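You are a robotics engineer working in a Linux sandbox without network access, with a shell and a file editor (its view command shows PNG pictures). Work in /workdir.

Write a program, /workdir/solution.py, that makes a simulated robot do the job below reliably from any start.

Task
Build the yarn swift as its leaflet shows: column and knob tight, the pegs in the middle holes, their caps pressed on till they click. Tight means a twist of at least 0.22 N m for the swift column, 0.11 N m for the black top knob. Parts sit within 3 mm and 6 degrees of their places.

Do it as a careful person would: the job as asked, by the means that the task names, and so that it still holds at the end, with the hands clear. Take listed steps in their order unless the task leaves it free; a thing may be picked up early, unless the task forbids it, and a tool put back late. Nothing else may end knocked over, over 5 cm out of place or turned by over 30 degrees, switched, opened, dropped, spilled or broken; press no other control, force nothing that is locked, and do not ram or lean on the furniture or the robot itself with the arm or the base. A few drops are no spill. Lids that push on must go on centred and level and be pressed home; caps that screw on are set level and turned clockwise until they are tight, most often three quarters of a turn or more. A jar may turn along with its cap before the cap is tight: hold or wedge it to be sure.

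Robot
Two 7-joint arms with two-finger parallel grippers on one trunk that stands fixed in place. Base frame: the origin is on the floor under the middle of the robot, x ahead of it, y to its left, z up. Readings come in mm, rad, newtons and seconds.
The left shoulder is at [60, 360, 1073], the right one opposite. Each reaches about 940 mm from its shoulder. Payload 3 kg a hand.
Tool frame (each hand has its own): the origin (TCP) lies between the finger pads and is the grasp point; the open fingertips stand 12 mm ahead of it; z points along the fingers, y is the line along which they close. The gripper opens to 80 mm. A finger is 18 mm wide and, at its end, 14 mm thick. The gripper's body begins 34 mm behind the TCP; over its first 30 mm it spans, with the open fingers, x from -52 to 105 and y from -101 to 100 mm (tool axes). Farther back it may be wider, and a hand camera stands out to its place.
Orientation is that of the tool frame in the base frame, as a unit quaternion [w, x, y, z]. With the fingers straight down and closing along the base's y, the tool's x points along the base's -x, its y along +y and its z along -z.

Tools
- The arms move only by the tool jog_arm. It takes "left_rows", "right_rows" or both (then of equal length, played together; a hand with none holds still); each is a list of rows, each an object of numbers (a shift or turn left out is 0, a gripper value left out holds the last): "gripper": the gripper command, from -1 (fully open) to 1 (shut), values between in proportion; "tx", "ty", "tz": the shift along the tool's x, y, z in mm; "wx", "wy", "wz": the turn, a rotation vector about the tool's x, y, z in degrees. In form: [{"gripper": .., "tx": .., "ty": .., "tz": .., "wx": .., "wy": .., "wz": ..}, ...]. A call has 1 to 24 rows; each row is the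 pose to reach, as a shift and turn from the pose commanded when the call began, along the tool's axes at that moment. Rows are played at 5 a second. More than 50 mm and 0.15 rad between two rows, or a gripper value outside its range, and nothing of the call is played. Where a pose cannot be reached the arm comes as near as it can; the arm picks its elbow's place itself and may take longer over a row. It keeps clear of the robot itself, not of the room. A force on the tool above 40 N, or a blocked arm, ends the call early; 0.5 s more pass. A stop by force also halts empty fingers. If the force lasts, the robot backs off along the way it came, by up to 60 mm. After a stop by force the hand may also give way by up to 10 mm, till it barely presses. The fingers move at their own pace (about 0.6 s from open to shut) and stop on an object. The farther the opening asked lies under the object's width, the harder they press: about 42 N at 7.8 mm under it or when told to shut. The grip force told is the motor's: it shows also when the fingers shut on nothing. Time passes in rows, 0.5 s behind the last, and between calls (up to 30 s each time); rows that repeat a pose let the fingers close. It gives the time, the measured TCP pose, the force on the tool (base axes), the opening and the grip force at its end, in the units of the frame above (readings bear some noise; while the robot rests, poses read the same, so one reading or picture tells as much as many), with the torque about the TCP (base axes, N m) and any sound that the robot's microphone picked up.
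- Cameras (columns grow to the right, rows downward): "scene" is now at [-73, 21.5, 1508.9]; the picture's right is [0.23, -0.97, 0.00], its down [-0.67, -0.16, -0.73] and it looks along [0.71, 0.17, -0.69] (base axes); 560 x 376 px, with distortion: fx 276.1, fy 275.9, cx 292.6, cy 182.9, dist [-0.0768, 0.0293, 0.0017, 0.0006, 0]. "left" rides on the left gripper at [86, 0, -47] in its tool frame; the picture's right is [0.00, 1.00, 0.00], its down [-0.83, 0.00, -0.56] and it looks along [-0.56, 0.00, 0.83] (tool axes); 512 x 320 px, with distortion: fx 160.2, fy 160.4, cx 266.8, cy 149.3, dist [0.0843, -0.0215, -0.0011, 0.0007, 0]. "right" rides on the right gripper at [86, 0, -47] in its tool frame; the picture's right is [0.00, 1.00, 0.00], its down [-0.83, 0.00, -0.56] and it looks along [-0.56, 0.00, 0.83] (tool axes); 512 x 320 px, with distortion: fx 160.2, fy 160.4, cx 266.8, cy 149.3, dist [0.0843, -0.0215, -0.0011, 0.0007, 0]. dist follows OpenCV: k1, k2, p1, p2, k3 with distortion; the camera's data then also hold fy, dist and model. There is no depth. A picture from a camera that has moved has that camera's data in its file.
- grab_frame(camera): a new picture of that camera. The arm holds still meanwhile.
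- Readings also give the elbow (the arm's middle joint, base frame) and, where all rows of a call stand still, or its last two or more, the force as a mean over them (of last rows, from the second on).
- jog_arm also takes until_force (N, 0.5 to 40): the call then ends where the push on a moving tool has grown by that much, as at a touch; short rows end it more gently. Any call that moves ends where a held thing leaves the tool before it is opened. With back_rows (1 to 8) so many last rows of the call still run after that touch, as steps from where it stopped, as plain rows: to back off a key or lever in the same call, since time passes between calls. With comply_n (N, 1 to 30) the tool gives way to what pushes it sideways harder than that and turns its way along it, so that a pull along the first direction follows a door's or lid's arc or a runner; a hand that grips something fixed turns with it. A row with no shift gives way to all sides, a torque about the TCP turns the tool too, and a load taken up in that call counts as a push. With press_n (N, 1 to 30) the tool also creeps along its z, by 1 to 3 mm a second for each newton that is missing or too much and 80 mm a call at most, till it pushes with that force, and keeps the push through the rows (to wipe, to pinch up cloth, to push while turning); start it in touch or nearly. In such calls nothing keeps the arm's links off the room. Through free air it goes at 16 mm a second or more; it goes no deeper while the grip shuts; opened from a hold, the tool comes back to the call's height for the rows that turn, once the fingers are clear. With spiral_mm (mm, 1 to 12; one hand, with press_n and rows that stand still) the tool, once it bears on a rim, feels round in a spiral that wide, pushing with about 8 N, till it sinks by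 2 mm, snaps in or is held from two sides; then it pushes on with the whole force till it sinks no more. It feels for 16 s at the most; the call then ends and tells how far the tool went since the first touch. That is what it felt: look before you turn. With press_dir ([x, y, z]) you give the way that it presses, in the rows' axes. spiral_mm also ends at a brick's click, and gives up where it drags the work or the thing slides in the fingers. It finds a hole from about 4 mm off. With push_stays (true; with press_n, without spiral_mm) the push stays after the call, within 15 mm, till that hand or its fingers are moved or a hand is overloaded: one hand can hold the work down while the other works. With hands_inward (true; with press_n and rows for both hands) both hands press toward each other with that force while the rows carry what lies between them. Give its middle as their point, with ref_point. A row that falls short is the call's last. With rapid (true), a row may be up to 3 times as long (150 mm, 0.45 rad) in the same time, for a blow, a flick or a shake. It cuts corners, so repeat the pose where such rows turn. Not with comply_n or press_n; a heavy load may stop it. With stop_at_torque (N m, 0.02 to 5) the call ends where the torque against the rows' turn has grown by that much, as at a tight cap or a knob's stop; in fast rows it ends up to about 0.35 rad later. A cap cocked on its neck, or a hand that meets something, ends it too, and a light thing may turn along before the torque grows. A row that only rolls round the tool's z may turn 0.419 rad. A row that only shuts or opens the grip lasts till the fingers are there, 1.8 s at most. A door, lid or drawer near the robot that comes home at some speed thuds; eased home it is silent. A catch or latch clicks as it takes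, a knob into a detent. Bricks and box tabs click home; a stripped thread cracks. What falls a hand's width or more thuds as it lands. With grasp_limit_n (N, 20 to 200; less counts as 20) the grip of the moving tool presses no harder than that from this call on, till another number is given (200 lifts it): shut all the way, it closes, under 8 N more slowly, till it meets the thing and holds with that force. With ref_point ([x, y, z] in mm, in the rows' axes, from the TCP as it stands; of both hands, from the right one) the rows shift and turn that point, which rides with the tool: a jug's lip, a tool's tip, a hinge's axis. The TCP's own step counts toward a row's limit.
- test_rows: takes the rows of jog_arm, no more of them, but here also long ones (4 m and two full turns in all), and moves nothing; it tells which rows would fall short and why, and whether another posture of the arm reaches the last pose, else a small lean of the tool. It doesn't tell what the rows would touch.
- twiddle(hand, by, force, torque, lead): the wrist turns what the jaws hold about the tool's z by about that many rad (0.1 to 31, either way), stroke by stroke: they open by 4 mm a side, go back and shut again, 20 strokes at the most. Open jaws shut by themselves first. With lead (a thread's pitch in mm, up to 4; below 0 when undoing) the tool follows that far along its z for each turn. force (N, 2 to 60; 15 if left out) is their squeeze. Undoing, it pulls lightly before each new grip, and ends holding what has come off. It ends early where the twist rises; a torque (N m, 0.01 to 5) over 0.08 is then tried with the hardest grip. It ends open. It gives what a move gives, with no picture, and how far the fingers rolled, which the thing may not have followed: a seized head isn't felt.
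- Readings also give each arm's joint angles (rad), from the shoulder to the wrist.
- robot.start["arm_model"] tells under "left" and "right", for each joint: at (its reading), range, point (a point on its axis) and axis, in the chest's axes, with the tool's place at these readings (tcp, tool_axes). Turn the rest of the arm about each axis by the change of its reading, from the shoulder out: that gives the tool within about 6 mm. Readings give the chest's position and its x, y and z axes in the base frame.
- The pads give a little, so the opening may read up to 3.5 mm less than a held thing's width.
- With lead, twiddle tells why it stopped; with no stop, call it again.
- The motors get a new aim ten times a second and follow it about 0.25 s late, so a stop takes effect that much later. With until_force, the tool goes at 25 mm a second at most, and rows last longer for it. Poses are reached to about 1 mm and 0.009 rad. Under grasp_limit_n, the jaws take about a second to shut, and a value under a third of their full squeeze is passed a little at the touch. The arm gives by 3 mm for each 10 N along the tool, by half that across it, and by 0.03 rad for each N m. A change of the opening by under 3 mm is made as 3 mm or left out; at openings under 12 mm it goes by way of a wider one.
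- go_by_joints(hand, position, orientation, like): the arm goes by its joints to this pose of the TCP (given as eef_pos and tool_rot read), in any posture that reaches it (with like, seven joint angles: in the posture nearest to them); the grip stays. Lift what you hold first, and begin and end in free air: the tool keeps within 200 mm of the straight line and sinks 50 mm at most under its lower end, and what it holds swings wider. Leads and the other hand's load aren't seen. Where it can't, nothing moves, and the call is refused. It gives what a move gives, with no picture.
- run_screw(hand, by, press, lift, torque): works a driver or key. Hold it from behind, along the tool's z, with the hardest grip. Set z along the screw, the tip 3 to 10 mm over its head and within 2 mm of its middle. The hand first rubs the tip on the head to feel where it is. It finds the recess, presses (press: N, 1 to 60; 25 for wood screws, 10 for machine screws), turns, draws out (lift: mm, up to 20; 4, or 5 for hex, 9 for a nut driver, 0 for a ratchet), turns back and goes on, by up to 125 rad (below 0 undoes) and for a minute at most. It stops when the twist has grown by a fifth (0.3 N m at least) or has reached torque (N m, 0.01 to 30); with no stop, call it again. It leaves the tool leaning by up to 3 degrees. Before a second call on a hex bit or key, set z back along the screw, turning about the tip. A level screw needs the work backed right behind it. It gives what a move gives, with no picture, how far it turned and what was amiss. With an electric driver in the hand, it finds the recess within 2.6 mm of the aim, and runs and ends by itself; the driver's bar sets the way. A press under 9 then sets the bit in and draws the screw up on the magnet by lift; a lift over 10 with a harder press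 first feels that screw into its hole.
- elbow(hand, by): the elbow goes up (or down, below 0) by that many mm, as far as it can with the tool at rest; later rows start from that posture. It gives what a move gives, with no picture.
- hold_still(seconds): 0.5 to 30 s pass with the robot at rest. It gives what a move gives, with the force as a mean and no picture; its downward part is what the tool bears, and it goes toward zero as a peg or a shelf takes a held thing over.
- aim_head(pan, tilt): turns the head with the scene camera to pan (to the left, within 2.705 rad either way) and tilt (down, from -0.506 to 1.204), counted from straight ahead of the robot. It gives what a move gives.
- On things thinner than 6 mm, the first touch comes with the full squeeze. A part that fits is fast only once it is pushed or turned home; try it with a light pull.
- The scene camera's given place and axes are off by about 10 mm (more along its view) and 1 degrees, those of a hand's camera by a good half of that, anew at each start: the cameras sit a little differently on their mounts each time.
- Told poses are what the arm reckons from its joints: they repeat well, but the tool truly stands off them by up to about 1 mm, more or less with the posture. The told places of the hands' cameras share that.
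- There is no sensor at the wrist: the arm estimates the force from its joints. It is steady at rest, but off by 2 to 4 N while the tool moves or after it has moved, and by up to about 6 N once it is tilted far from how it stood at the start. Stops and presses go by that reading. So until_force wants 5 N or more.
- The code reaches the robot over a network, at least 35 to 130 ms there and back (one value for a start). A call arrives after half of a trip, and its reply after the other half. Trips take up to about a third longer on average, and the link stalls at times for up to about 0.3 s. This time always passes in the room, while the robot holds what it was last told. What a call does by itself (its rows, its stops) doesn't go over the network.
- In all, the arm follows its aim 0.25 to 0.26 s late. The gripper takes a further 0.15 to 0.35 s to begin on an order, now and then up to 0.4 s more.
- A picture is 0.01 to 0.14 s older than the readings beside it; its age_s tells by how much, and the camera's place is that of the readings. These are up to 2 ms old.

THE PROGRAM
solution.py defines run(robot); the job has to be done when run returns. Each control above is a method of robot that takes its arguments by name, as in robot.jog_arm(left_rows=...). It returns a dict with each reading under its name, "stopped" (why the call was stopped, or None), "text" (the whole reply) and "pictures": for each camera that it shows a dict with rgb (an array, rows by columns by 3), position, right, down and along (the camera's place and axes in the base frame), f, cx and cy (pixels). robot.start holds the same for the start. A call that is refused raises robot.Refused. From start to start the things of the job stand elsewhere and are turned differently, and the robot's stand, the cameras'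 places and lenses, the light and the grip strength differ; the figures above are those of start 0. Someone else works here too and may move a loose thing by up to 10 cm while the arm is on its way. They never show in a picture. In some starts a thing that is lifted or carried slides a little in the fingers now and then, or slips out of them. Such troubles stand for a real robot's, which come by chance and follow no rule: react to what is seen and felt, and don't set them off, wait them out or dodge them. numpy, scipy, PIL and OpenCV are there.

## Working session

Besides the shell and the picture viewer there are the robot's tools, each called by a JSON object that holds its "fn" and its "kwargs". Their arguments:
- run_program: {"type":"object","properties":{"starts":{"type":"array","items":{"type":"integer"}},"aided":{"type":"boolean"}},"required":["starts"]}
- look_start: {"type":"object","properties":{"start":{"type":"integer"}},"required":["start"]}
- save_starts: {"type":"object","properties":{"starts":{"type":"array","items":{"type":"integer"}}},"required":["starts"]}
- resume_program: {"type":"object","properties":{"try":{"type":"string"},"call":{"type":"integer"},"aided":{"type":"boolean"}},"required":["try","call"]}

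Start 0 reads:
time_s: 0.0
left_eef_pos: [538.8, 390.1, 1046.9]
left_tool_rot: [0.0, 0.0, 1.0, 0.0]
left_ft_force: [0.0, 0.0, 0.0]
left_wrist_torque: [0.0, 0.0, 0.0]
left_opening: 79.9
left_grip_force: 0.1
left_joint angles: [-0.056, -0.175, -0.007, 2.334, -0.002, 0.983, -0.063]
left_elbow: [86.0, 361.9, 1399.1]
right_eef_pos: [545.1, -189.8, 986.7]
right_tool_rot: [0.0, 0.0, 1.0, 0.0]
right_ft_force: [0.0, 0.0, 0.0]
right_wrist_torque: [0.0, 0.0, 0.0]
right_opening: 79.9
right_grip_force: 0.0
right_joint angles: [0.253, 0.007, 0.084, 2.293, -0.002, 0.841, 0.339]
right_elbow: [140.0, -331.9, 1387.9]
chest position: [-0.0, -0.1, 1073.0]
chest axes: [[1.0, 0.0, 0.0], [0.0, 1.0, 0.0], [0.0, 0.0, 1.0]]
head pan, tilt: [0.232, 0.757]
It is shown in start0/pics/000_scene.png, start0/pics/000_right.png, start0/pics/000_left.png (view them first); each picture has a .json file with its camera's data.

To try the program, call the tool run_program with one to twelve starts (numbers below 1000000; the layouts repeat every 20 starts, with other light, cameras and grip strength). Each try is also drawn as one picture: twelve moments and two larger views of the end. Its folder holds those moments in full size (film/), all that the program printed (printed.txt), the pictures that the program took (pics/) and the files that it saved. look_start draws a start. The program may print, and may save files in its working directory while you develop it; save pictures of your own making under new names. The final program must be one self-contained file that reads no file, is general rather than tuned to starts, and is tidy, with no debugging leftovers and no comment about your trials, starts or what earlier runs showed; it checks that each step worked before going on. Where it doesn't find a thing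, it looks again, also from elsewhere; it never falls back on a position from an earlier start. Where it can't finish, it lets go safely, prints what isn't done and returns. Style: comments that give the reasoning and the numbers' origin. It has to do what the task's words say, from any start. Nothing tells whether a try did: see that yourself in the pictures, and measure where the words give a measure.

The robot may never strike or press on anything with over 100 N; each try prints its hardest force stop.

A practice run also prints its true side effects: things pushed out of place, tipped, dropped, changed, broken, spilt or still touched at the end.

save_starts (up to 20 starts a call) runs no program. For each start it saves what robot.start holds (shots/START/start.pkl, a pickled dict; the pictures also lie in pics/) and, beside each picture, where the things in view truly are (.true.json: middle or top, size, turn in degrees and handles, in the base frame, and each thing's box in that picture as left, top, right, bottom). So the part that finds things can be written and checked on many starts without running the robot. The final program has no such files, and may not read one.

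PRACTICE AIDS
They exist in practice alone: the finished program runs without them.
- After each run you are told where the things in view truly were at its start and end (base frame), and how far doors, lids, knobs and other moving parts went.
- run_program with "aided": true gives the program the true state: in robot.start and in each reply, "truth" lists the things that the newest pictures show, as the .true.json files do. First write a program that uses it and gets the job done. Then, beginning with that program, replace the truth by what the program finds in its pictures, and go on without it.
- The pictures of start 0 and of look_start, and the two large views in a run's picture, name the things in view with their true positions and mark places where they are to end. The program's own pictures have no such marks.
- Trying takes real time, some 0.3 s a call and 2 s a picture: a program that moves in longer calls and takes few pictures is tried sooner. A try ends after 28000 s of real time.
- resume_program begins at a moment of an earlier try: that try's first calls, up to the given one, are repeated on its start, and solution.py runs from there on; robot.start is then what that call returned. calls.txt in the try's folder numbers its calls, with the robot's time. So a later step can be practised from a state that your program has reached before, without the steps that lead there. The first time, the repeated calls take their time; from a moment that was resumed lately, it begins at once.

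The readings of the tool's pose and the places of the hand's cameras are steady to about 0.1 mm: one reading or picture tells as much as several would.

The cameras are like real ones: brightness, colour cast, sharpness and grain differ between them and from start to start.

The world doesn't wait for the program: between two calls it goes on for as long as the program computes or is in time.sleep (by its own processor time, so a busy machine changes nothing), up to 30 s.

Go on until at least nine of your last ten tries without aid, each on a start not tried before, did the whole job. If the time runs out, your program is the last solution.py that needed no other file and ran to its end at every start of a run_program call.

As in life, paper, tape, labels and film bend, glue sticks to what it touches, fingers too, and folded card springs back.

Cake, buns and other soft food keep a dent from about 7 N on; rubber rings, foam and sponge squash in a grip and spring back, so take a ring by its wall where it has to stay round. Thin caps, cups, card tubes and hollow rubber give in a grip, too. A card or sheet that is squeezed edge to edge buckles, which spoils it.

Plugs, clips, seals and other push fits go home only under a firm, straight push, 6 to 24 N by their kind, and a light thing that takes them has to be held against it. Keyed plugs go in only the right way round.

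```bash
cd /workdir; ls -laR . | head -50; cat start0/pics/*.json
```

```text
.:
total 16
drwxr-xr-x  4 agent agent 4096 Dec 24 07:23 .
drwxr-xr-x 22 root  root  4096 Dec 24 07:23 ..
drwxr-xr-x  2 agent agent 4096 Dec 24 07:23 pics
drwxr-xr-x  3 agent agent 4096 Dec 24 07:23 start0

./pics:
total 8
drwxr-xr-x 2 agent agent 4096 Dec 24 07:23 .
drwxr-xr-x 4 agent agent 4096 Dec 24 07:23 ..

./start0:
total 12
drwxr-xr-x 3 agent agent 4096 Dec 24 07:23 .
drwxr-xr-x 4 agent agent 4096 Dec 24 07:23 ..
drwxr-xr-x 2 agent agent 4096 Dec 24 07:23 pics

./start0/pics:
total 860
drwxr-xr-x 2 agent agent   4096 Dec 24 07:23 .
drwxr-xr-x 3 agent agent   4096 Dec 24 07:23 ..
-rw-r--r-- 1 agent agent    272 Jan  1  1970 000_left.json
-rw-r--r-- 1 agent agent 245748 Jan  1  1970 000_left.png
-rw-r--r-- 1 agent agent    273 Jan  1  1970 000_right.json
-rw-r--r-- 1 agent agent 263234 Jan  1  1970 000_right.png
-rw-r--r-- 1 agent agent    270 Jan  1  1970 000_scene.json
-rw-r--r-- 1 agent agent 344212 Jan  1  1970 000_scene.png
{"position": [452.3, 390.8, 1094.7], "right": [0.0001, 1.0, 0.0004], "down": [0.8262, -0.0002, 0.5633], "along": [0.5633, 0.0002, -0.8263], "f": 160.2, "cx": 266.8, "cy": 149.3, "fy": 160.4, "dist": [0.0843, -0.0215, -0.0011, 0.0007, 0], "model": "radial", "age_s": 0.035}{"position": [459.2, -189.6, 1034.2], "right": [-0.0009, 1.0, 0.0004], "down": [0.8259, 0.0005, 0.5639], "along": [0.5639, 0.0009, -0.8259], "f": 160.2, "cx": 266.8, "cy": 149.3, "fy": 160.4, "dist": [0.0843, -0.0215, -0.0011, 0.0007, 0], "model": "radial", "age_s": 0.038}{"position": [-73.0, 21.5, 1508.9], "right": [0.2299, -0.9732, 0.0], "down": [-0.6689, -0.158, -0.7264], "along": [0.7069, 0.167, -0.6873], "f": 276.1, "cx": 292.6, "cy": 182.9, "fy": 275.9, "dist": [-0.0768, 0.0293, 0.0017, 0.0006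, 0], "model": "radial", "age_s": 0.05}
```

View /workdir/start0/pics/000_scene.png

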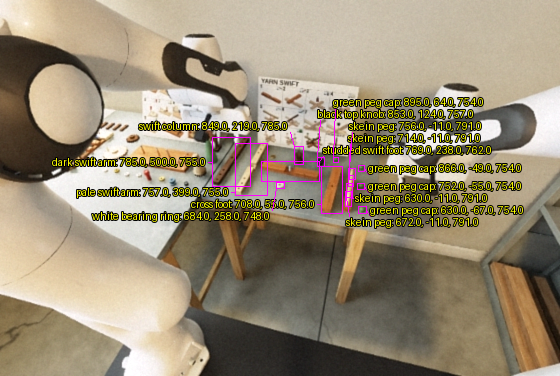

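View /workdir/start0/pics/000_right.png

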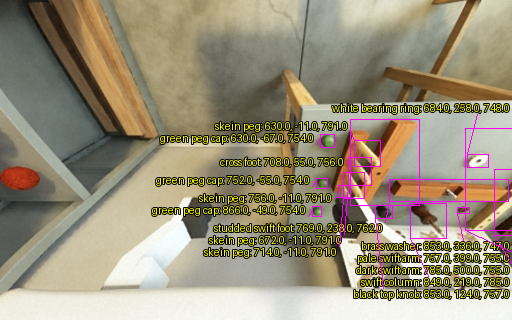

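View /workdir/start0/pics/000_left.png

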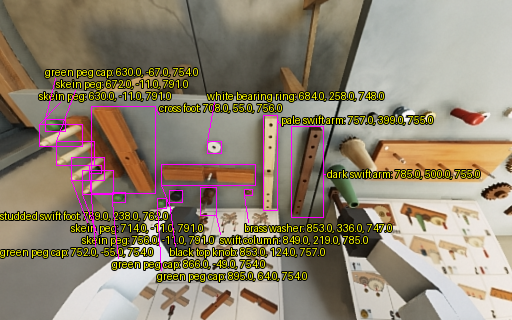

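{"fn": "save_starts", "kwargs": {"starts": [0,1,2,3,4,5,6,7,8,9,10,11,12,13,14,15,16,17,18,19]}}

```text
shots/0: start.pkl, pics/000_scene.true.json, pics/000_right.true.json, pics/000_left.true.json
shots/1: start.pkl, pics/000_scene.true.json, pics/000_right.true.json, pics/000_left.true.json
shots/2: start.pkl, pics/000_scene.true.json, pics/000_right.true.json, pics/000_left.true.json
shots/3: start.pkl, pics/000_scene.true.json, pics/000_right.true.json, pics/000_left.true.json
shots/4: start.pkl, pics/000_scene.true.json, pics/000_right.true.json, pics/000_left.true.json
shots/5: start.pkl, pics/000_scene.true.json, pics/000_right.true.json, pics/000_left.true.json
shots/6: start.pkl, pics/000_scene.true.json, pics/000_right.true.json, pics/000_left.true.json
shots/7: start.pkl, pics/000_scene.true.json, pics/000_right.true.json, pics/000_left.true.json
shots/8: start.pkl, pics/000_scene.true.json, pics/000_right.true.json, pics/000_left.true.json
shots/9: start.pkl, pics/000_scene.true.json, pics/000_right.true.json, pics/000_left.true.json
shots/10: start.pkl, pics/000_scene.true.json, pics/000_right.true.json, pics/000_left.true.json
shots/11: start.pkl, pics/000_scene.true.json, pics/000_right.true.json, pics/000_left.true.json
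shots/12: start.pkl, pics/000_scene.true.json, pics/000_right.true.json, pics/000_left.true.json
shots/13: start.pkl, pics/000_scene.true.json, pics/000_right.true.json, pics/000_left.true.json
shots/14: start.pkl, pics/000_scene.true.json, pics/000_right.true.json, pics/000_left.true.json
shots/15: start.pkl, pics/000_scene.true.json, pics/000_right.true.json, pics/000_left.true.json
shots/16: start.pkl, pics/000_scene.true.json, pics/000_right.true.json, pics/000_left.true.json
shots/17: start.pkl, pics/000_scene.true.json, pics/000_right.true.json, pics/000_left.true.json
shots/18: start.pkl, pics/000_scene.true.json, pics/000_right.true.json, pics/000_left.true.json
shots/19: start.pkl, pics/000_scene.true.json, pics/000_right.true.json, pics/000_left.true.json
```

{"fn": "look_start", "kwargs": {"start": 1}}

```text
time_s: 0.0
left_eef_pos: [546.4, 308.1, 1040.3]
left_tool_rot: [0.001, 0.0, 1.0, 0.0]
left_ft_force: [0.0, 0.0, 0.0]
left_wrist_torque: [0.0, 0.0, 0.0]
left_opening: 80.0
left_grip_force: 0.1
left_joint angles: [0.04, -0.14, 0.065, 2.314, 0.01, 0.965, 0.098]
left_elbow: [96.8, 353.0, 1396.9]
right_eef_pos: [584.4, -144.9, 1055.8]
right_tool_rot: [0.0, 0.0, 1.0, 0.0]
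right_ft_force: [0.0, 0.0, 0.0]
right_wrist_torque: [0.0, 0.0, 0.0]
right_opening: 80.0
right_grip_force: 0.0
right_joint angles: [0.305, 0.072, 0.086, 2.021, -0.007, 1.051, 0.394]
right_elbow: [157.1, -322.0, 1381.9]
chest position: [0.2, -0.0, 1073.0]
chest axes: [[1.0, -0.0002, 0.0], [0.0002, 1.0, 0.0], [0.0, 0.0, 1.0]]
head pan, tilt: [0.286, 0.815]
pictures: runs/002_start1/pics/000_scene.png, runs/002_start1/pics/000_right.png, runs/002_start1/pics/000_left.png
```

```bash
cd /workdir; ls shots/0 shots/0/pics; cat shots/0/pics/000_scene.true.json; echo; cat shots/0/pics/000_left.true.json; python3 -c "
import pickle
d=pickle.load(open('shots/0/start.pkl','rb'))
for k,v in d.items():
    if k=='pictures':
        for c,p in v.items(): print(c,{a:(b if a!='rgb' else b.shape) for a,b in p.items()})
    else: print(k,':',v)
"; nproc; free -g; python3 -V; pip list 2>/dev/null
```

```text
shots/0:
pics
start.pkl

shots/0/pics:
000_left.json
000_left.png
000_left.true.json
000_right.json
000_right.png
000_right.true.json
000_scene.json
000_scene.png
000_scene.true.json
{"time_s": 0.0, "things": [{"name": "studded swift foot", "centre": [769.0, 238.0, 762.0], "size": [240.0, 36.0, 34.0], "yaw": -93.0, "tilt": 0, "foot_top_z": [745.0, 779.0], "box": [261, 161, 319, 181]}, {"name": "cross foot", "centre": [708.0, 55.0, 756.0], "size": [240.0, 36.0, 22.0], "yaw": -3.0, "tilt": 0, "foot_top_z": [745.0, 767.0], "box": [321, 166, 342, 213]}, {"name": "white bearing ring", "centre": [684.0, 258.0, 748.0], "size": [32.0, 30.0, 6.0], "yaw": 171.0, "tilt": 0, "foot_top_z": [745.0, 751.0], "box": [276, 182, 284, 188]}, {"name": "brass washer", "centre": [853.0, 336.0, 747.0], "size": [24.0, 23.0, 4.0], "yaw": -160.0, "tilt": 0, "foot_top_z": [745.0, 749.0]}, {"name": "pale swift arm",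 "centre": [757.0, 399.0, 755.0], "size": [320.0, 26.0, 20.0], "yaw": -1.0, "tilt": 0, "foot_top_z": [745.0, 765.0], "box": [235, 143, 267, 195]}, {"name": "dark swift arm", "centre": [785.0, 500.0, 755.0], "size": [320.0, 26.0, 20.0], "yaw": -2.0, "tilt": 0, "foot_top_z": [745.0, 765.0], "box": [212, 137, 250, 186]}, {"name": "skein peg", "centre": [630.0, -11.0, 791.0], "size": [14.0, 14.0, 80.0], "yaw": -90.0, "tilt": 0, "foot_top_z": [751.0, 831.0], "box": [345, 191, 351, 206]}, {"name": "skein peg", "centre": [672.0, -11.0, 791.0], "size": [14.0, 14.0, 80.0], "yaw": -90.0, "tilt": 0, "foot_top_z": [751.0, 831.0], "box": [346, 183, 352, 197]}, {"name": "skein peg", "centre": [714.0, -11.0, 791.0], "size": [14.0, 14.0, 80.0], "yaw": -90.0, "tilt": 0, "foot_top_z": [751.0, 831.0], "box": [348, 175, 353, 186]}, {"name": "skein peg", "centre": [756.0, -11.0, 791.0], "size": [14.0, 14.0, 80.0], "yaw": -90.0, "tilt": 0, "foot_top_z": [751.0, 831.0], "box": [349, 168, 355, 179]}, {"name": "swift column", "centre": [849.0, 219.0, 785.0], "size": [34.0, 34.0, 80.0], "yaw": -177.0, "tilt": 0, "foot_top_z": [745.0, 825.0], "box": [294, 146, 303, 164]}, {"name": "black top knob", "centre": [853.0, 124.0, 757.0], "size": [32.0, 32.0, 25.0], "yaw": 175.0, "tilt": 0, "foot_top_z": [745.0, 770.0], "box": [317, 157, 324, 166]}, {"name": "green peg cap", "centre": [630.0, -67.0, 754.0], "size": [24.0, 24.0, 18.0], "yaw": -38.0, "tilt": 0, "foot_top_z": [745.0, 763.0], "box": [358, 206, 366, 213]}, {"name": "green peg cap", "centre": [752.0, -55.0, 754.0], "size": [24.0, 24.0, 18.0], "yaw": -97.0, "tilt": 0, "foot_top_z": [745.0, 763.0], "box": [357, 183, 364, 189]}, {"name": "green peg cap", "centre": [866.0, -49.0, 754.0], "size": [24.0, 24.0, 18.0], "yaw": -98.0, "tilt": 0, "foot_top_z":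 [745.0, 763.0], "box": [358, 165, 364, 171]}, {"name": "green peg cap", "centre": [895.0, 64.0, 754.0], "size": [24.0, 24.0, 18.0], "yaw": 88.0, "tilt": 0, "foot_top_z": [745.0, 763.0], "box": [333, 157, 338, 162]}]}
{"time_s": 0.0, "things": [{"name": "studded swift foot", "centre": [769.0, 238.0, 762.0], "size": [240.0, 36.0, 34.0], "yaw": -93.0, "tilt": 0, "foot_top_z": [745.0, 779.0], "box": [161, 164, 255, 185]}, {"name": "cross foot", "centre": [708.0, 55.0, 756.0], "size": [240.0, 36.0, 22.0], "yaw": -3.0, "tilt": 0, "foot_top_z": [745.0, 767.0], "box": [91, 106, 155, 193]}, {"name": "white bearing ring", "centre": [684.0, 258.0, 748.0], "size": [32.0, 30.0, 6.0], "yaw": 171.0, "tilt": 0, "foot_top_z": [745.0, 751.0], "box": [207, 141, 221, 153]}, {"name": "brass washer", "centre": [853.0, 336.0, 747.0], "size": [24.0, 23.0, 4.0], "yaw": -160.0, "tilt": 0, "foot_top_z": [745.0, 749.0], "box": [244, 189, 252, 195]}, {"name": "pale swift arm", "centre": [757.0, 399.0, 755.0], "size": [320.0, 26.0, 20.0], "yaw": -1.0, "tilt": 0, "foot_top_z": [745.0, 765.0], "box": [263, 115, 277, 210]}, {"name": "dark swift arm", "centre": [785.0, 500.0, 755.0], "size": [320.0, 26.0, 20.0], "yaw": -2.0, "tilt": 0, "foot_top_z": [745.0, 765.0], "box": [291, 126, 323, 217]}, {"name": "skein peg", "centre": [630.0, -11.0, 791.0], "size": [14.0, 14.0, 80.0], "yaw": -90.0, "tilt": 0, "foot_top_z": [751.0, 831.0], "box": [39, 124, 82, 146]}, {"name": "skein peg", "centre": [672.0, -11.0, 791.0], "size": [14.0, 14.0, 80.0], "yaw": -90.0, "tilt": 0, "foot_top_z": [751.0, 831.0], "box": [56, 141, 94, 165]}, {"name": "skein peg", "centre": [714.0, -11.0, 791.0], "size": [14.0, 14.0, 80.0], "yaw": -90.0, "tilt": 0, "foot_top_z": [751.0, 831.0], "box": [71, 157, 104, 180]}, {"name": "skein peg",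 "centre": [756.0, -11.0, 791.0], "size": [14.0, 14.0, 80.0], "yaw": -90.0, "tilt": 0, "foot_top_z": [751.0, 831.0], "box": [82, 170, 113, 194]}, {"name": "swift column", "centre": [849.0, 219.0, 785.0], "size": [34.0, 34.0, 80.0], "yaw": -177.0, "tilt": 0, "foot_top_z": [745.0, 825.0], "box": [200, 187, 216, 215]}, {"name": "black top knob", "centre": [853.0, 124.0, 757.0], "size": [32.0, 32.0, 25.0], "yaw": 175.0, "tilt": 0, "foot_top_z": [745.0, 770.0], "box": [169, 190, 182, 202]}, {"name": "green peg cap", "centre": [630.0, -67.0, 754.0], "size": [24.0, 24.0, 18.0], "yaw": -38.0, "tilt": 0, "foot_top_z": [745.0, 763.0], "box": [45, 119, 65, 131]}, {"name": "green peg cap", "centre": [752.0, -55.0, 754.0], "size": [24.0, 24.0, 18.0], "yaw": -97.0, "tilt": 0, "foot_top_z": [745.0, 763.0], "box": [89, 165, 101, 173]}, {"name": "green peg cap", "centre": [866.0, -49.0, 754.0], "size": [24.0, 24.0, 18.0], "yaw": -98.0, "tilt": 0, "foot_top_z": [745.0, 763.0], "box": [112, 192, 125, 202]}, {"name": "green peg cap", "centre": [895.0, 64.0, 754.0], "size": [24.0, 24.0, 18.0], "yaw": 88.0, "tilt": 0, "foot_top_z": [745.0, 763.0], "box": [157, 198, 166, 208]}]}stopped : None
text : time_s: 0.0
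left_eef_pos: [538.8, 390.1, 1046.9]
left_tool_rot: [0.0, 0.0, 1.0, 0.0]
left_ft_force: [0.0, 0.0, 0.0]
left_wrist_torque: [0.0, 0.0, 0.0]
left_opening: 79.9
left_grip_force: 0.1
left_joint angles: [-0.056, -0.175, -0.007, 2.334, -0.002, 0.983, -0.063]
left_elbow: [86.0, 361.9, 1399.1]
right_eef_pos: [545.1, -189.8, 986.7]
right_tool_rot: [0.0, 0.0, 1.0, 0.0]
right_ft_force: [0.0, 0.0, 0.0]
right_wrist_torque: [0.0, 0.0, 0.0]
right_opening: 79.9
right_grip_force: 0.0
right_joint angles: [0.253, 0.007, 0.084, 2.293, -0.002, 0.841, 0.339]
right_elbow: [140.0, -331.9, 1387.9]
chest position: [-0.0, -0.1, 1073.0]
chest axes: [[1.0, 0.0, 0.0], [0.0, 1.0, 0.0], [0.0, 0.0, 1.0]]
head pan, tilt: [0.232, 0.757]
time_s : 0.0
left_eef_pos : [538.8, 390.1, 1046.9]
left_tool_rot : [0.0, 0.0, 1.0, 0.0]
left_ft_force : [0.0, 0.0, 0.0]
left_wrist_torque : [0.0, 0.0, 0.0]
left_opening : 79.9
left_grip_force : 0.1
left_joint angles : [-0.056, -0.175, -0.007, 2.334, -0.002, 0.983, -0.063]
left_elbow : [86.0, 361.9, 1399.1]
right_eef_pos : [545.1, -189.8, 986.7]
right_tool_rot : [0.0, 0.0, 1.0, 0.0]
right_ft_force : [0.0, 0.0, 0.0]
right_wrist_torque : [0.0, 0.0, 0.0]
right_opening : 79.9
right_grip_force : 0.0
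right_joint angles : [0.253, 0.007, 0.084, 2.293, -0.002, 0.841, 0.339]
right_elbow : [140.0, -331.9, 1387.9]
chest position : [-0.0, -0.1, 1073.0]
chest axes : [[1.0, 0.0, 0.0], [0.0, 1.0, 0.0], [0.0, 0.0, 1.0]]
head pan, tilt : [0.232, 0.757]
scene {'position': array([ -73. ,   21.5, 1508.9]), 'right': array([ 0.2299, -0.9732,  0.    ]), 'down': array([-0.6689, -0.158 , -0.7264]), 'along': array([ 0.7069,  0.167 , -0.6873]), 'f': 276.1, 'cx': 292.6, 'cy': 182.9, 'fy': 275.9, 'dist': array([-0.0768,  0.0293,  0.0017,  0.0006,  0.    ]), 'model': 'radial', 'age_s': 0.05, 'rgb': (376, 560, 3)}
right {'position': array([ 459.2, -189.6, 1034.2]), 'right': array([-9.e-04,  1.e+00,  4.e-04]), 'down': array([8.259e-01, 5.000e-04, 5.639e-01]), 'along': array([ 0.5639,  0.0009, -0.8259]), 'f': 160.2, 'cx': 266.8, 'cy': 149.3, 'fy': 160.4, 'dist': array([ 0.0843, -0.0215, -0.0011,  0.0007,  0.    ]), 'model': 'radial', 'age_s': 0.038, 'rgb': (320, 512, 3)}
left {'position': array([ 452.3,  390.8, 1094.7]), 'right': array([1.e-04, 1.e+00, 4.e-04]), 'down': array([ 8.262e-01, -2.000e-04,  5.633e-01]), 'along': array([ 5.633e-01,  2.000e-04, -8.263e-01]), 'f': 160.2, 'cx': 266.8, 'cy': 149.3, 'fy': 160.4, 'dist': array([ 0.0843, -0.0215, -0.0011,  0.0007,  0.    ]), 'model': 'radial', 'age_s': 0.035, 'rgb': (320, 512, 3)}
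arm_model : {'left': {'at': [-0.05585, -0.17401, -0.00663, 2.33316, -0.00122, 0.98262, -0.06231], 'range': [[-2.86234, 2.86234], [-1.72788, 1.72788], [-2.86234, 2.86234], [0.10472, 3.03687], [-2.86234, 2.86234], [-0.57596, 3.12414], [-3.64774, 2.07694]], 'point': [[60.0, 360.0, 0.0], [60.0, 360.0, 0.0], [5.4, 356.9, 311.2], [86.5, 362.0, 325.5], [451.0, 384.6, 181.0], [451.0, 384.6, 181.0], [538.8, 390.0, 74.0]], 'axis': [[0.0, 0.0, -1.0], [-0.0558, 0.9984, 0.0], [0.1728, 0.0097, -0.9849], [-0.0623, 0.9981, -0.0012], [-0.8303, -0.0512, 0.555], [-0.0616, 0.9981, -0.0001], [0.0002, 0.0001, 1.0]], 'slides': [False, False, False, False, False, False, False], 'tcp': [538.8, 390.0, -26.0], 'tool_axes': [[-1.0, 0.0007, 0.0002], [0.0007, 1.0, -0.0001], [-0.0002, -0.0001, -1.0]]}, 'right': {'at': [0.2536, 0.0075, 0.08412, 2.29336, -0.00105, 0.84038, 0.33842], 'range': [[-2.86234, 2.86234], [-1.72788, 1.72788], [-2.86234, 2.86234], [0.10472, 3.03687], [-2.86234, 2.86234], [-0.57596, 3.12414], [-3.64774, 2.07694]], 'point': [[60.0, -360.0, 0.0], [60.0, -360.0, 0.0], [62.3, -359.4, 316.0], [140.1, -332.1, 315.4], [462.0, -218.9, 120.8], [462.0, -218.9, 120.8], [545.0, -189.7, 13.8]], 'axis': [[0.0, 0.0, 1.0], [-0.251, 0.968, 0.0], [0.0072, 0.0019, 1.0], [-0.3313, 0.9435, 0.0006], [0.703, 0.2473, -0.6669], [-0.332, 0.9433, -0.0002], [0.0004, -0.0001, -1.0]], 'slides': [False, False, False, False, False, False, False], 'tcp': [545.1, -189.7, -86.2], 'tool_axes': [[-1.0, -0.0001, -0.0004], [-0.0001, 1.0, -0.0001], [0.0004, -0.0001, -1.0]]}}
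2
               total        used        free      shared  buff/cache   available
Mem:               3           0           3           0           0           3
Swap:              0           0           0
Python 3.13.15
```

View /workdir/runs/002_start1/pics/000_scene.png

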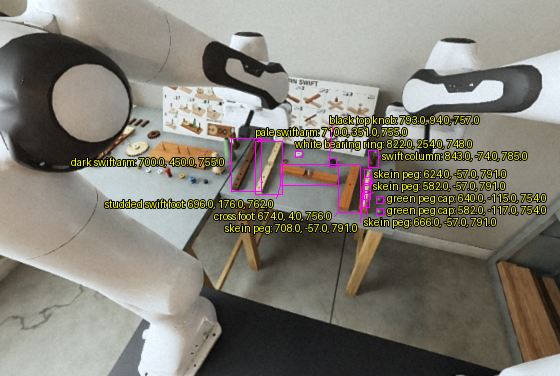

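```bash
cd /workdir; mkdir -p dev view; cat > dev/lay.py <<'E'
import json,glob,pickle
for s in range(20):
    T={}
    for c in ('scene','left','right'):
        for t in json.load(open(f'shots/{s}/pics/000_{c}.true.json'))['things']:
            T[(t['name'],tuple(t['centre']))]=t
    d=pickle.load(open(f'shots/{s}/start.pkl','rb'))
    print('--',s,d['left_eef_pos'],d['right_eef_pos'],d['head pan, tilt'],d['chest position'])
    print('; '.join(f"{k[0].split()[0]}{k[0].split()[-1][:4]} {int(k[1][0])},{int(k[1][1])},{int(k[1][2])} y{int(t['yaw'])}" for k,t in T.items()))
E
python3 dev/lay.py
python3 -c "
from PIL import Image
im=Image.open('shots/0/pics/000_scene.png').crop((190,60,400,230)).resize((1260,1020),Image.BICUBIC);im.save('view/a.png')
im=Image.open('shots/0/pics/000_left.png').resize((1536,960),Image.BICUBIC);im.save('view/b.png')
"; python3 -c "import cv2,scipy,numpy;print(cv2.__version__,scipy.__version__,numpy.__version__)"; python3 -c "import matplotlib"; which gcc
```

```text
-- 0 [538.8, 390.1, 1046.9] [545.1, -189.8, 986.7] [0.232, 0.757] [-0.0, -0.1, 1073.0]
studdedfoot 769,238,762 y-93; crossfoot 708,55,756 y-3; whitering 684,258,748 y171; brasswash 853,336,747 y-160; palearm 757,399,755 y-1; darkarm 785,500,755 y-2; skeinpeg 630,-11,791 y-90; skeinpeg 672,-11,791 y-90; skeinpeg 714,-11,791 y-90; skeinpeg 756,-11,791 y-90; swiftcolu 849,219,785 y-177; blackknob 853,124,757 y175; greencap 630,-67,754 y-38; greencap 752,-55,754 y-97; greencap 866,-49,754 y-98; greencap 895,64,754 y88
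-- 1 [546.4, 308.1, 1040.3] [584.4, -144.9, 1055.8] [0.286, 0.815] [0.2, -0.0, 1073.0]
studdedfoot 696,176,762 y-91; crossfoot 674,4,756 y-4; whitering 822,254,748 y108; brasswash 759,295,747 y153; palearm 710,351,755 y3; darkarm 700,450,755 y4; skeinpeg 582,-57,791 y-90; skeinpeg 624,-57,791 y-90; skeinpeg 666,-57,791 y-90; skeinpeg 708,-57,791 y-90; swiftcolu 843,-74,785 y-160; blackknob 793,94,757 y-171; greencap 582,-117,754 y-46; greencap 640,-115,754 y-100; greencap 781,-65,754 y30; greencap 899,-86,754 y94
-- 2 [502.1, 321.3, 989.3] [551.8, -199.8, 1033.1] [0.222, 0.752] [-0.0, 0.0, 1073.0]
studdedfoot 818,260,762 y-110; crossfoot 695,108,756 y-97; whitering 650,331,748 y20; brasswash 626,130,747 y121; palearm 729,461,755 y2; darkarm 765,410,755 y0; skeinpeg 627,-49,791 y-94; skeinpeg 669,-52,791 y-94; skeinpeg 711,-55,791 y-94; skeinpeg 753,-58,791 y-94; swiftcolu 867,70,785 y-131; blackknob 909,-101,757 y-96; greencap 604,-136,754 y-177; greencap 784,-106,754 y-113; greencap 856,-137,754 y0; greencap 771,2,754 y2
-- 3 [524.0, 274.1, 1094.5] [624.4, -207.6, 1022.0] [0.257, 0.812] [0.0, 0.0, 1073.1]
studdedfoot 729,203,762 y-86; crossfoot 708,-2,756 y-2; whitering 617,270,748 y-38; brasswash 593,113,747 y156; palearm 688,362,755 y-180; darkarm 695,424,755 y-5; skeinpeg 582,-57,791 y-90; skeinpeg 624,-57,791 y-90; skeinpeg 666,-57,791 y-90; skeinpeg 708,-57,791 y-90; swiftcolu 911,-107,785 y27; blackknob 830,109,757 y169; greencap 669,92,754 y117; greencap 561,-111,754 y-91; greencap 654,-108,754 y84; greencap 788,-125,754 y-174
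-- 4 [640.7, 155.5, 1026.5] [454.7, -261.6, 1020.6] [-0.117, 0.913] [0.0, -0.0, 1072.9]
studdedfoot 631,14,762 y176; crossfoot 477,-51,756 y-43; whitering 768,234,748 y56; brasswash 814,205,747 y65; palearm 718,131,755 y-45; darkarm 760,173,755 y-45; skeinpeg 369,-48,791 y-137; skeinpeg 398,-79,791 y-137; skeinpeg 426,-110,791 y-137; skeinpeg 455,-141,791 y-137; swiftcolu 413,-178,785 y9; blackknob 465,-229,757 y62; greencap 289,-112,754 y61; greencap 338,-156,754 y154; greencap 498,-315,754 y59; greencap 581,-184,754 y-105
-- 5 [511.0, 137.0, 1008.7] [574.0, -244.9, 1073.3] [0.08, 0.813] [-0.1, -0.3, 1072.9]
studdedfoot 685,63,762 y-179; crossfoot 676,-90,756 y25; whitering 716,122,748 y158; brasswash 637,142,747 y4; palearm 715,200,755 y0; darkarm 790,300,755 y5; skeinpeg 581,-190,791 y-95; skeinpeg 622,-194,791 y-95; skeinpeg 664,-198,791 y-95; skeinpeg 706,-202,791 y-95; swiftcolu 789,-196,785 y123; blackknob 895,-214,757 y-157; greencap 589,-294,754 y-51; greencap 656,-273,754 y174; greencap 733,-286,754 y-170; greencap 844,-40,754 y131
-- 6 [483.5, 350.5, 1080.7] [578.4, -122.4, 1073.2] [0.164, 0.808] [0.0, 0.0, 1073.0]
studdedfoot 621,244,762 y-112; crossfoot 651,46,756 y2; whitering 751,173,748 y9; brasswash 523,150,747 y-179; palearm 665,400,755 y0; darkarm 648,452,755 y-4; skeinpeg 532,-7,791 y-90; skeinpeg 574,-7,791 y-90; skeinpeg 616,-7,791 y-90; skeinpeg 658,-7,791 y-90; swiftcolu 786,314,785 y-133; blackknob 758,235,757 y-28; greencap 517,228,754 y-42; greencap 516,-65,754 y-82; greencap 769,-74,754 y59; greencap 818,-96,754 y-134
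-- 7 [494.6, 236.0, 1072.0] [631.6, -233.4, 993.8] [0.23, 0.813] [-0.1, 0.1, 1072.9]
studdedfoot 614,221,762 y-168; crossfoot 603,99,756 y19; whitering 615,311,748 y94; brasswash 537,314,747 y134; palearm 654,404,755 y-2; darkarm 749,480,755 y6; skeinpeg 548,0,791 y-110; skeinpeg 587,-15,791 y-110; skeinpeg 627,-29,791 y-110; skeinpeg 666,-44,791 y-110; swiftcolu 784,141,785 y-132; blackknob 885,-29,757 y-117; greencap 485,-86,754 y-129; greencap 656,-100,754 y86; greencap 784,50,754 y138; greencap 724,-90,754 y-37
-- 8 [491.5, 274.7, 999.9] [530.7, -253.1, 1089.4] [0.003, 0.831] [-0.1, -0.0, 1072.9]
studdedfoot 760,73,762 y-138; crossfoot 634,-41,756 y-46; whitering 674,153,748 y137; brasswash 634,190,747 y-159; palearm 867,212,755 y-46; darkarm 930,266,755 y-34; skeinpeg 503,-9,791 y-130; skeinpeg 535,-36,791 y-130; skeinpeg 568,-63,791 y-130; skeinpeg 600,-90,791 y-130; swiftcolu 717,-261,785 y-154; blackknob 542,-167,757 y67; greencap 582,104,754 y91; greencap 430,-3,754 y-164; greencap 754,-21,754 y-10; greencap 660,-165,754 y19
-- 9 [522.8, 255.0, 1066.9] [600.0, -222.2, 993.7] [0.148, 0.799] [-0.0, -0.2, 1073.0]
studdedfoot 647,127,762 y37; crossfoot 738,-88,756 y-2; whitering 825,112,748 y162; brasswash 817,185,747 y-150; palearm 710,252,755 y0; darkarm 704,322,755 y-9; skeinpeg 613,-185,791 y-75; skeinpeg 654,-174,791 y-75; skeinpeg 694,-163,791 y-75; skeinpeg 735,-152,791 y-75; swiftcolu 747,-7,785 y-81; blackknob 812,-151,757 y70; greencap 595,-37,754 y-15; greencap 653,-239,754 y83; greencap 929,-205,754 y96; greencap 858,-229,754 y-119
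-- 10 [558.6, 221.1, 1095.1] [549.0, -243.9, 1092.6] [0.038, 0.791] [0.2, 0.0, 1072.9]
studdedfoot 715,125,762 y-90; crossfoot 666,-43,756 y-173; whitering 643,60,748 y11; brasswash 641,225,747 y-99; palearm 699,302,755 y-5; darkarm 725,373,755 y4; skeinpeg 577,-115,791 y-88; skeinpeg 619,-114,791 y-88; skeinpeg 661,-113,791 y-88; skeinpeg 703,-112,791 y-88; swiftcolu 765,-136,785 y121; blackknob 879,-175,757 y73; greencap 561,-191,754 y45; greencap 620,-187,754 y-95; greencap 813,-192,754 y67; greencap 772,108,754 y-51
-- 11 [488.5, 166.0, 993.6] [527.2, -171.3, 1074.2] [-0.026, 0.826] [0.0, -0.1, 1073.1]
studdedfoot 646,178,762 y-122; crossfoot 611,-29,756 y-47; whitering 786,57,748 y-150; brasswash 765,-2,747 y-57; palearm 846,211,755 y-48; darkarm 911,268,755 y-53; skeinpeg 503,-1,791 y-137; skeinpeg 532,-32,791 y-137; skeinpeg 561,-62,791 y-137; skeinpeg 589,-93,791 y-137; swiftcolu 725,-275,785 y138; blackknob 667,-232,757 y-127; greencap 443,-48,754 y149; greencap 483,-108,754 y-108; greencap 693,63,754 y-157; greencap 567,-170,754 y-128
-- 12 [521.7, 206.9, 1075.6] [492.9, -243.4, 1039.9] [-0.016, 0.763] [0.1, -0.0, 1073.0]
studdedfoot 687,10,762 y-99; crossfoot 660,-149,756 y-2; whitering 565,24,748 y41; brasswash 747,319,747 y146; palearm 714,199,755 y6; darkarm 706,264,755 y2; skeinpeg 582,-207,791 y-90; skeinpeg 624,-207,791 y-90; skeinpeg 666,-207,791 y-90; skeinpeg 708,-207,791 y-90; swiftcolu 718,-282,785 y-78; blackknob 761,-82,757 y-76; greencap 554,-277,754 y-9; greencap 615,-264,754 y-74; greencap 845,-85,754 y19; greencap 846,-227,754 y-161
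-- 13 [663.5, 210.7, 1048.6] [559.4, -285.0, 1063.4] [0.318, 0.606] [0.1, -0.2, 1073.0]
studdedfoot 670,110,762 y-176; crossfoot 744,30,756 y-5; whitering 712,185,748 y65; brasswash 605,-40,747 y70; palearm 699,266,755 y1; darkarm 712,328,755 y-2; skeinpeg 597,-139,791 y-69; skeinpeg 637,-123,791 y-69; skeinpeg 676,-108,791 y-69; skeinpeg 715,-93,791 y-69; swiftcolu 794,-42,785 y145; blackknob 780,-129,757 y-111; greencap 533,-14,754 y5; greencap 673,-197,754 y-114; greencap 895,-225,754 y-136; greencap 842,-184,754 y115
-- 14 [578.8, 261.0, 1083.9] [558.4, -266.4, 1093.7] [0.199, 0.784] [-0.0, -0.1, 1073.1]
studdedfoot 740,38,762 y159; crossfoot 563,99,756 y96; whitering 784,264,748 y57; brasswash 590,260,747 y78; palearm 707,343,755 y1; darkarm 799,437,755 y-175; skeinpeg 582,-57,791 y-90; skeinpeg 624,-57,791 y-90; skeinpeg 666,-57,791 y-90; skeinpeg 708,-57,791 y-90; swiftcolu 818,134,785 y-105; blackknob 729,-135,757 y91; greencap 569,-120,754 y160; greencap 640,-139,754 y4; greencap 843,-108,754 y130; greencap 777,-88,754 y61
-- 15 [628.1, 227.4, 1069.9] [536.6, -249.0, 1011.6] [0.157, 0.852] [-0.0, 0.1, 1073.1]
studdedfoot 709,37,762 y2; crossfoot 666,-102,756 y-2; whitering 640,115,748 y-145; brasswash 727,174,747 y-138; palearm 690,227,755 y3; darkarm 693,326,755 y7; skeinpeg 577,-161,791 y-90; skeinpeg 619,-161,791 y-90; skeinpeg 661,-161,791 y-90; skeinpeg 703,-161,791 y-90; swiftcolu 830,-125,785 y-118; blackknob 787,-32,757 y-39; greencap 573,-238,754 y30; greencap 633,-220,754 y-116; greencap 835,-202,754 y55; greencap 821,-252,754 y-121
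-- 16 [544.2, 152.7, 1065.5] [479.8, -192.5, 1055.3] [0.047, 0.757] [-0.2, 0.0, 1073.2]
studdedfoot 782,67,762 y110; crossfoot 734,-96,756 y-3; whitering 646,135,748 y-92; brasswash 626,70,747 y-140; palearm 700,260,755 y1; darkarm 721,320,755 y-3; skeinpeg 595,-165,791 y-89; skeinpeg 637,-164,791 y-89; skeinpeg 679,-163,791 y-89; skeinpeg 721,-162,791 y-89; swiftcolu 780,-179,785 y-125; blackknob 851,-158,757 y86; greencap 570,34,754 y0; greencap 640,-212,754 y-95; greencap 718,-222,754 y-31; greencap 903,-197,754 y144
-- 17 [467.1, 272.1, 1013.0] [628.3, -212.3, 1000.6] [0.269, 0.794] [0.0, 0.1, 1073.1]
studdedfoot 707,197,762 y-84; crossfoot 746,2,756 y-2; whitering 617,265,748 y-137; brasswash 593,163,747 y-119; palearm 715,350,755 y0; darkarm 697,438,755 y-3; skeinpeg 602,-59,791 y-89; skeinpeg 644,-58,791 y-89; skeinpeg 686,-57,791 y-89; skeinpeg 728,-57,791 y-89; swiftcolu 823,94,785 y46; blackknob 908,-109,757 y-25; greencap 567,43,754 y-74; greencap 703,-135,754 y-88; greencap 771,279,754 y-137; greencap 844,-131,754 y154
-- 18 [501.2, 177.7, 1095.3] [577.7, -300.0, 1093.0] [0.129, 0.803] [0.1, 0.2, 1072.9]
studdedfoot 654,139,762 y124; crossfoot 709,-37,756 y-11; whitering 818,212,748 y150; brasswash 522,193,747 y45; palearm 692,311,755 y1; darkarm 703,381,755 y-6; skeinpeg 583,-115,791 y-88; skeinpeg 625,-113,791 y-88; skeinpeg 667,-112,791 y-88; skeinpeg 709,-110,791 y-88; swiftcolu 929,-133,785 y-164; blackknob 771,86,757 y-176; greencap 530,24,754 y171; greencap 662,-182,754 y-76; greencap 818,-173,754 y-44; greencap 743,-198,754 y33
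-- 19 [505.2, 435.5, 1068.5] [483.3, -48.3, 1018.4] [0.215, 0.806] [0.1, -0.1, 1073.0]
studdedfoot 581,241,762 y-80; crossfoot 600,80,756 y-1; whitering 687,142,748 y165; brasswash 509,293,747 y59; palearm 613,399,755 y3; darkarm 716,488,755 y-8; skeinpeg 528,-16,791 y-86; skeinpeg 570,-13,791 y-86; skeinpeg 612,-9,791 y-86; skeinpeg 654,-6,791 y-86; swiftcolu 855,-49,785 y-2; blackknob 788,-68,757 y-92; greencap 448,220,754 y-57; greencap 563,-82,754 y-55; greencap 727,13,754 y-152; greencap 731,-35,754 y-100
4.12.0 1.16.1 2.3.5Traceback (most recent call last):
  File "<string>", line 1, in <module>
    import matplotlib
ModuleNotFoundError: No module named 'matplotlib'
which: no gcc in (/usr/local/sbin:/usr/local/bin:/usr/sbin:/usr/bin:/sbin:/bin)
```

View /workdir/view/a.png

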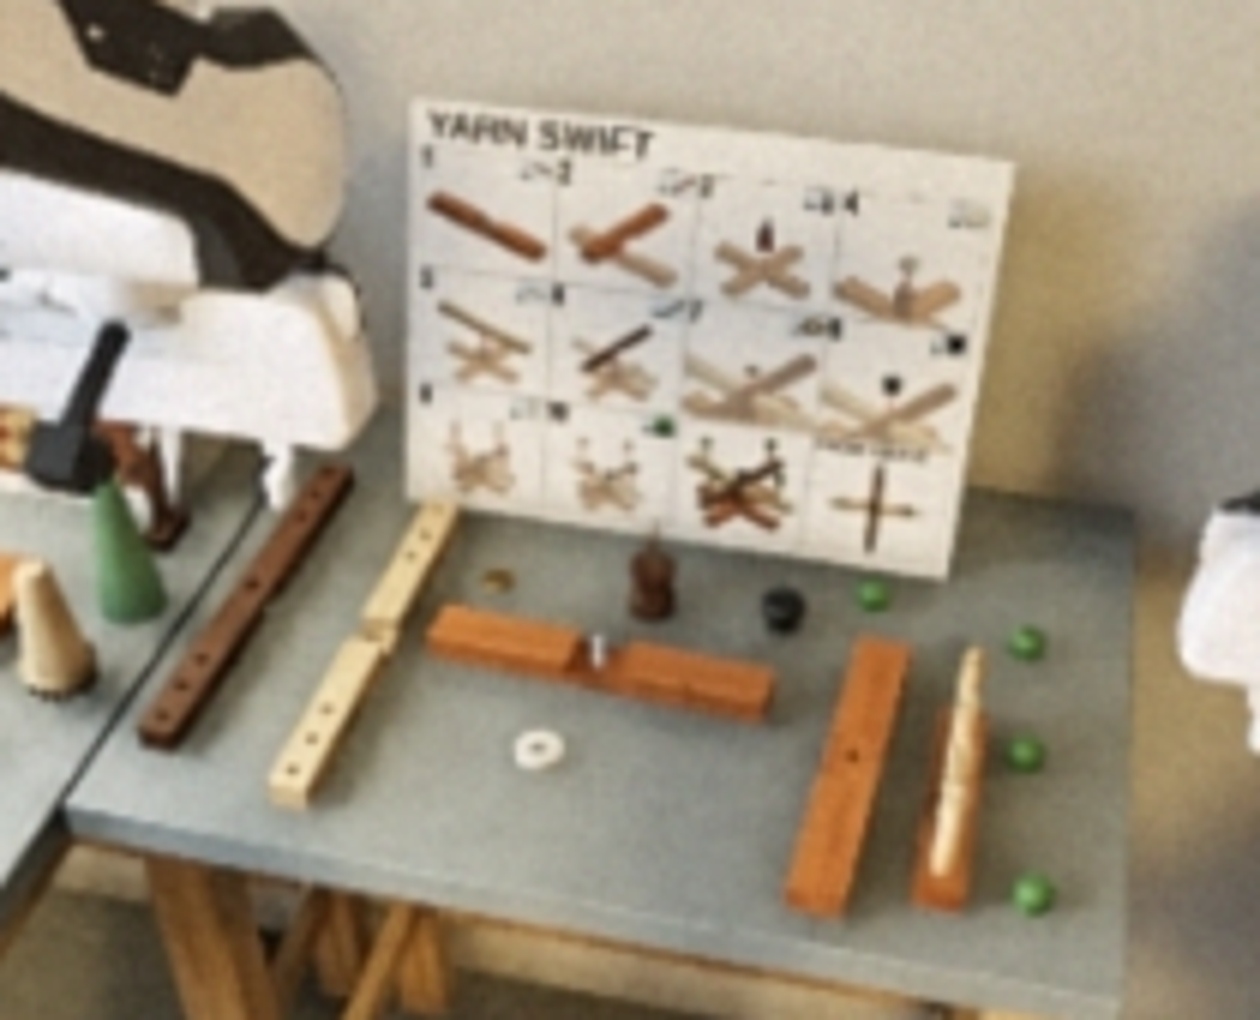

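View /workdir/view/b.png

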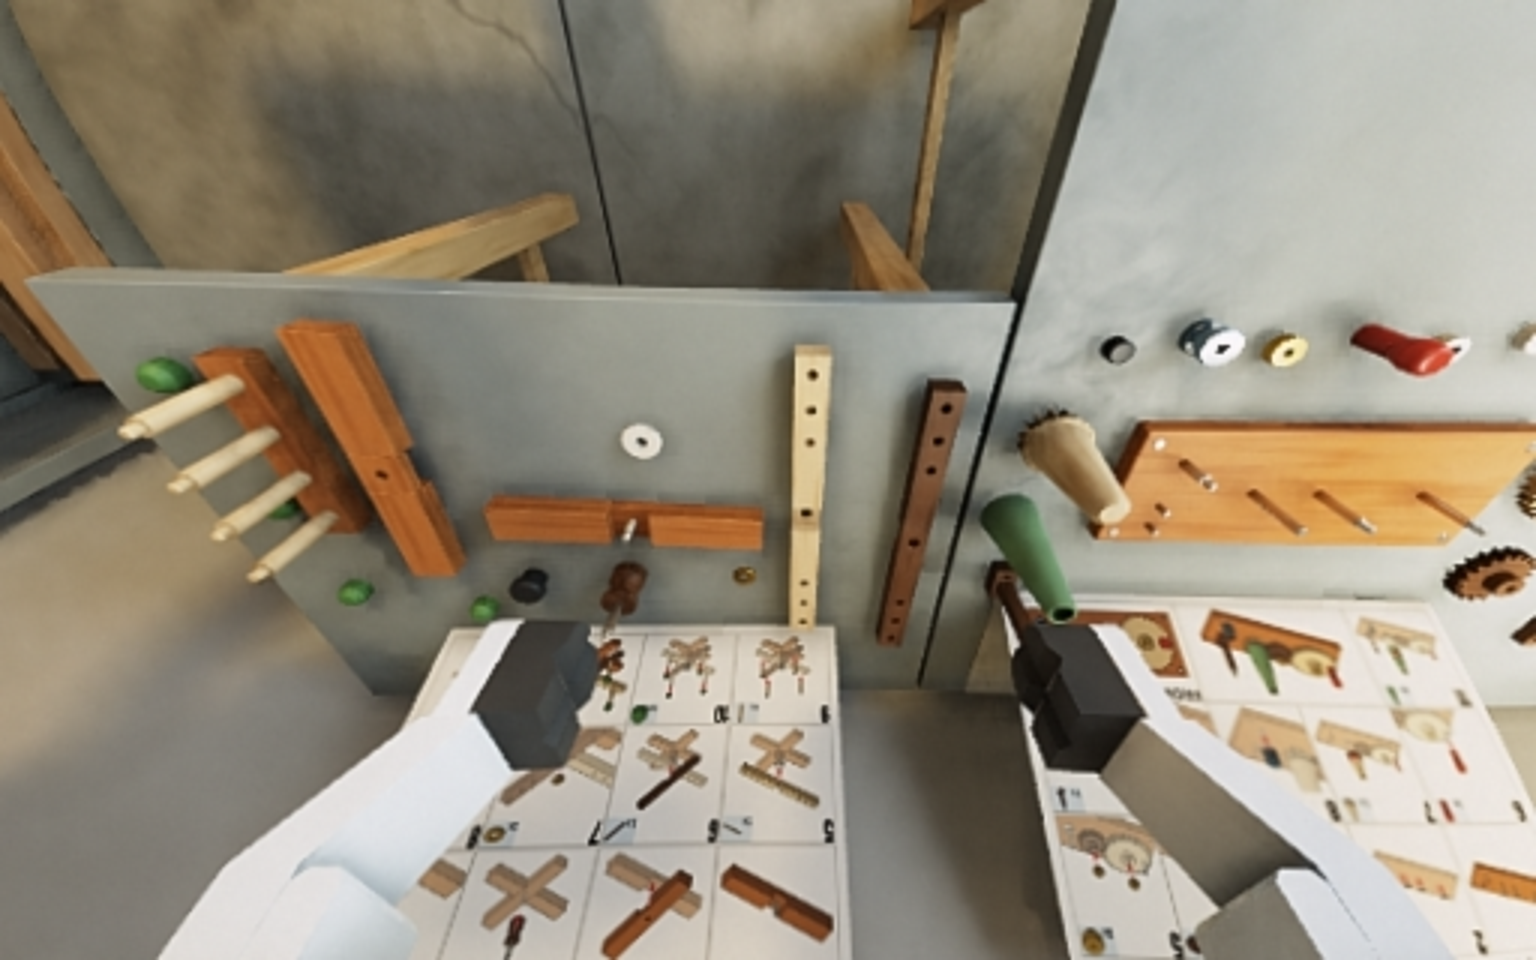

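```bash
cd /workdir; python3 -c "
from PIL import Image
for k in range(2):
  W=Image.new('RGB',(560*3,376*4))
  for i in range(10):
    s=k*10+i
    W.paste(Image.open(f'shots/{s}/pics/000_scene.png').crop((140,50,440,251)).resize((560,376),Image.BICUBIC),((i%3)*560,(i//3)*376))
  W.save(f'view/sc{k}.png')
for k in range(2):
  W=Image.new('RGB',(512*3,320*4))
  for i in range(10):
    s=k*10+i
    W.paste(Image.open(f'shots/{s}/pics/000_left.png'),((i%3)*512,(i//3)*320))
  W.save(f'view/l{k}.png')
"
```

```text
(no output)
```

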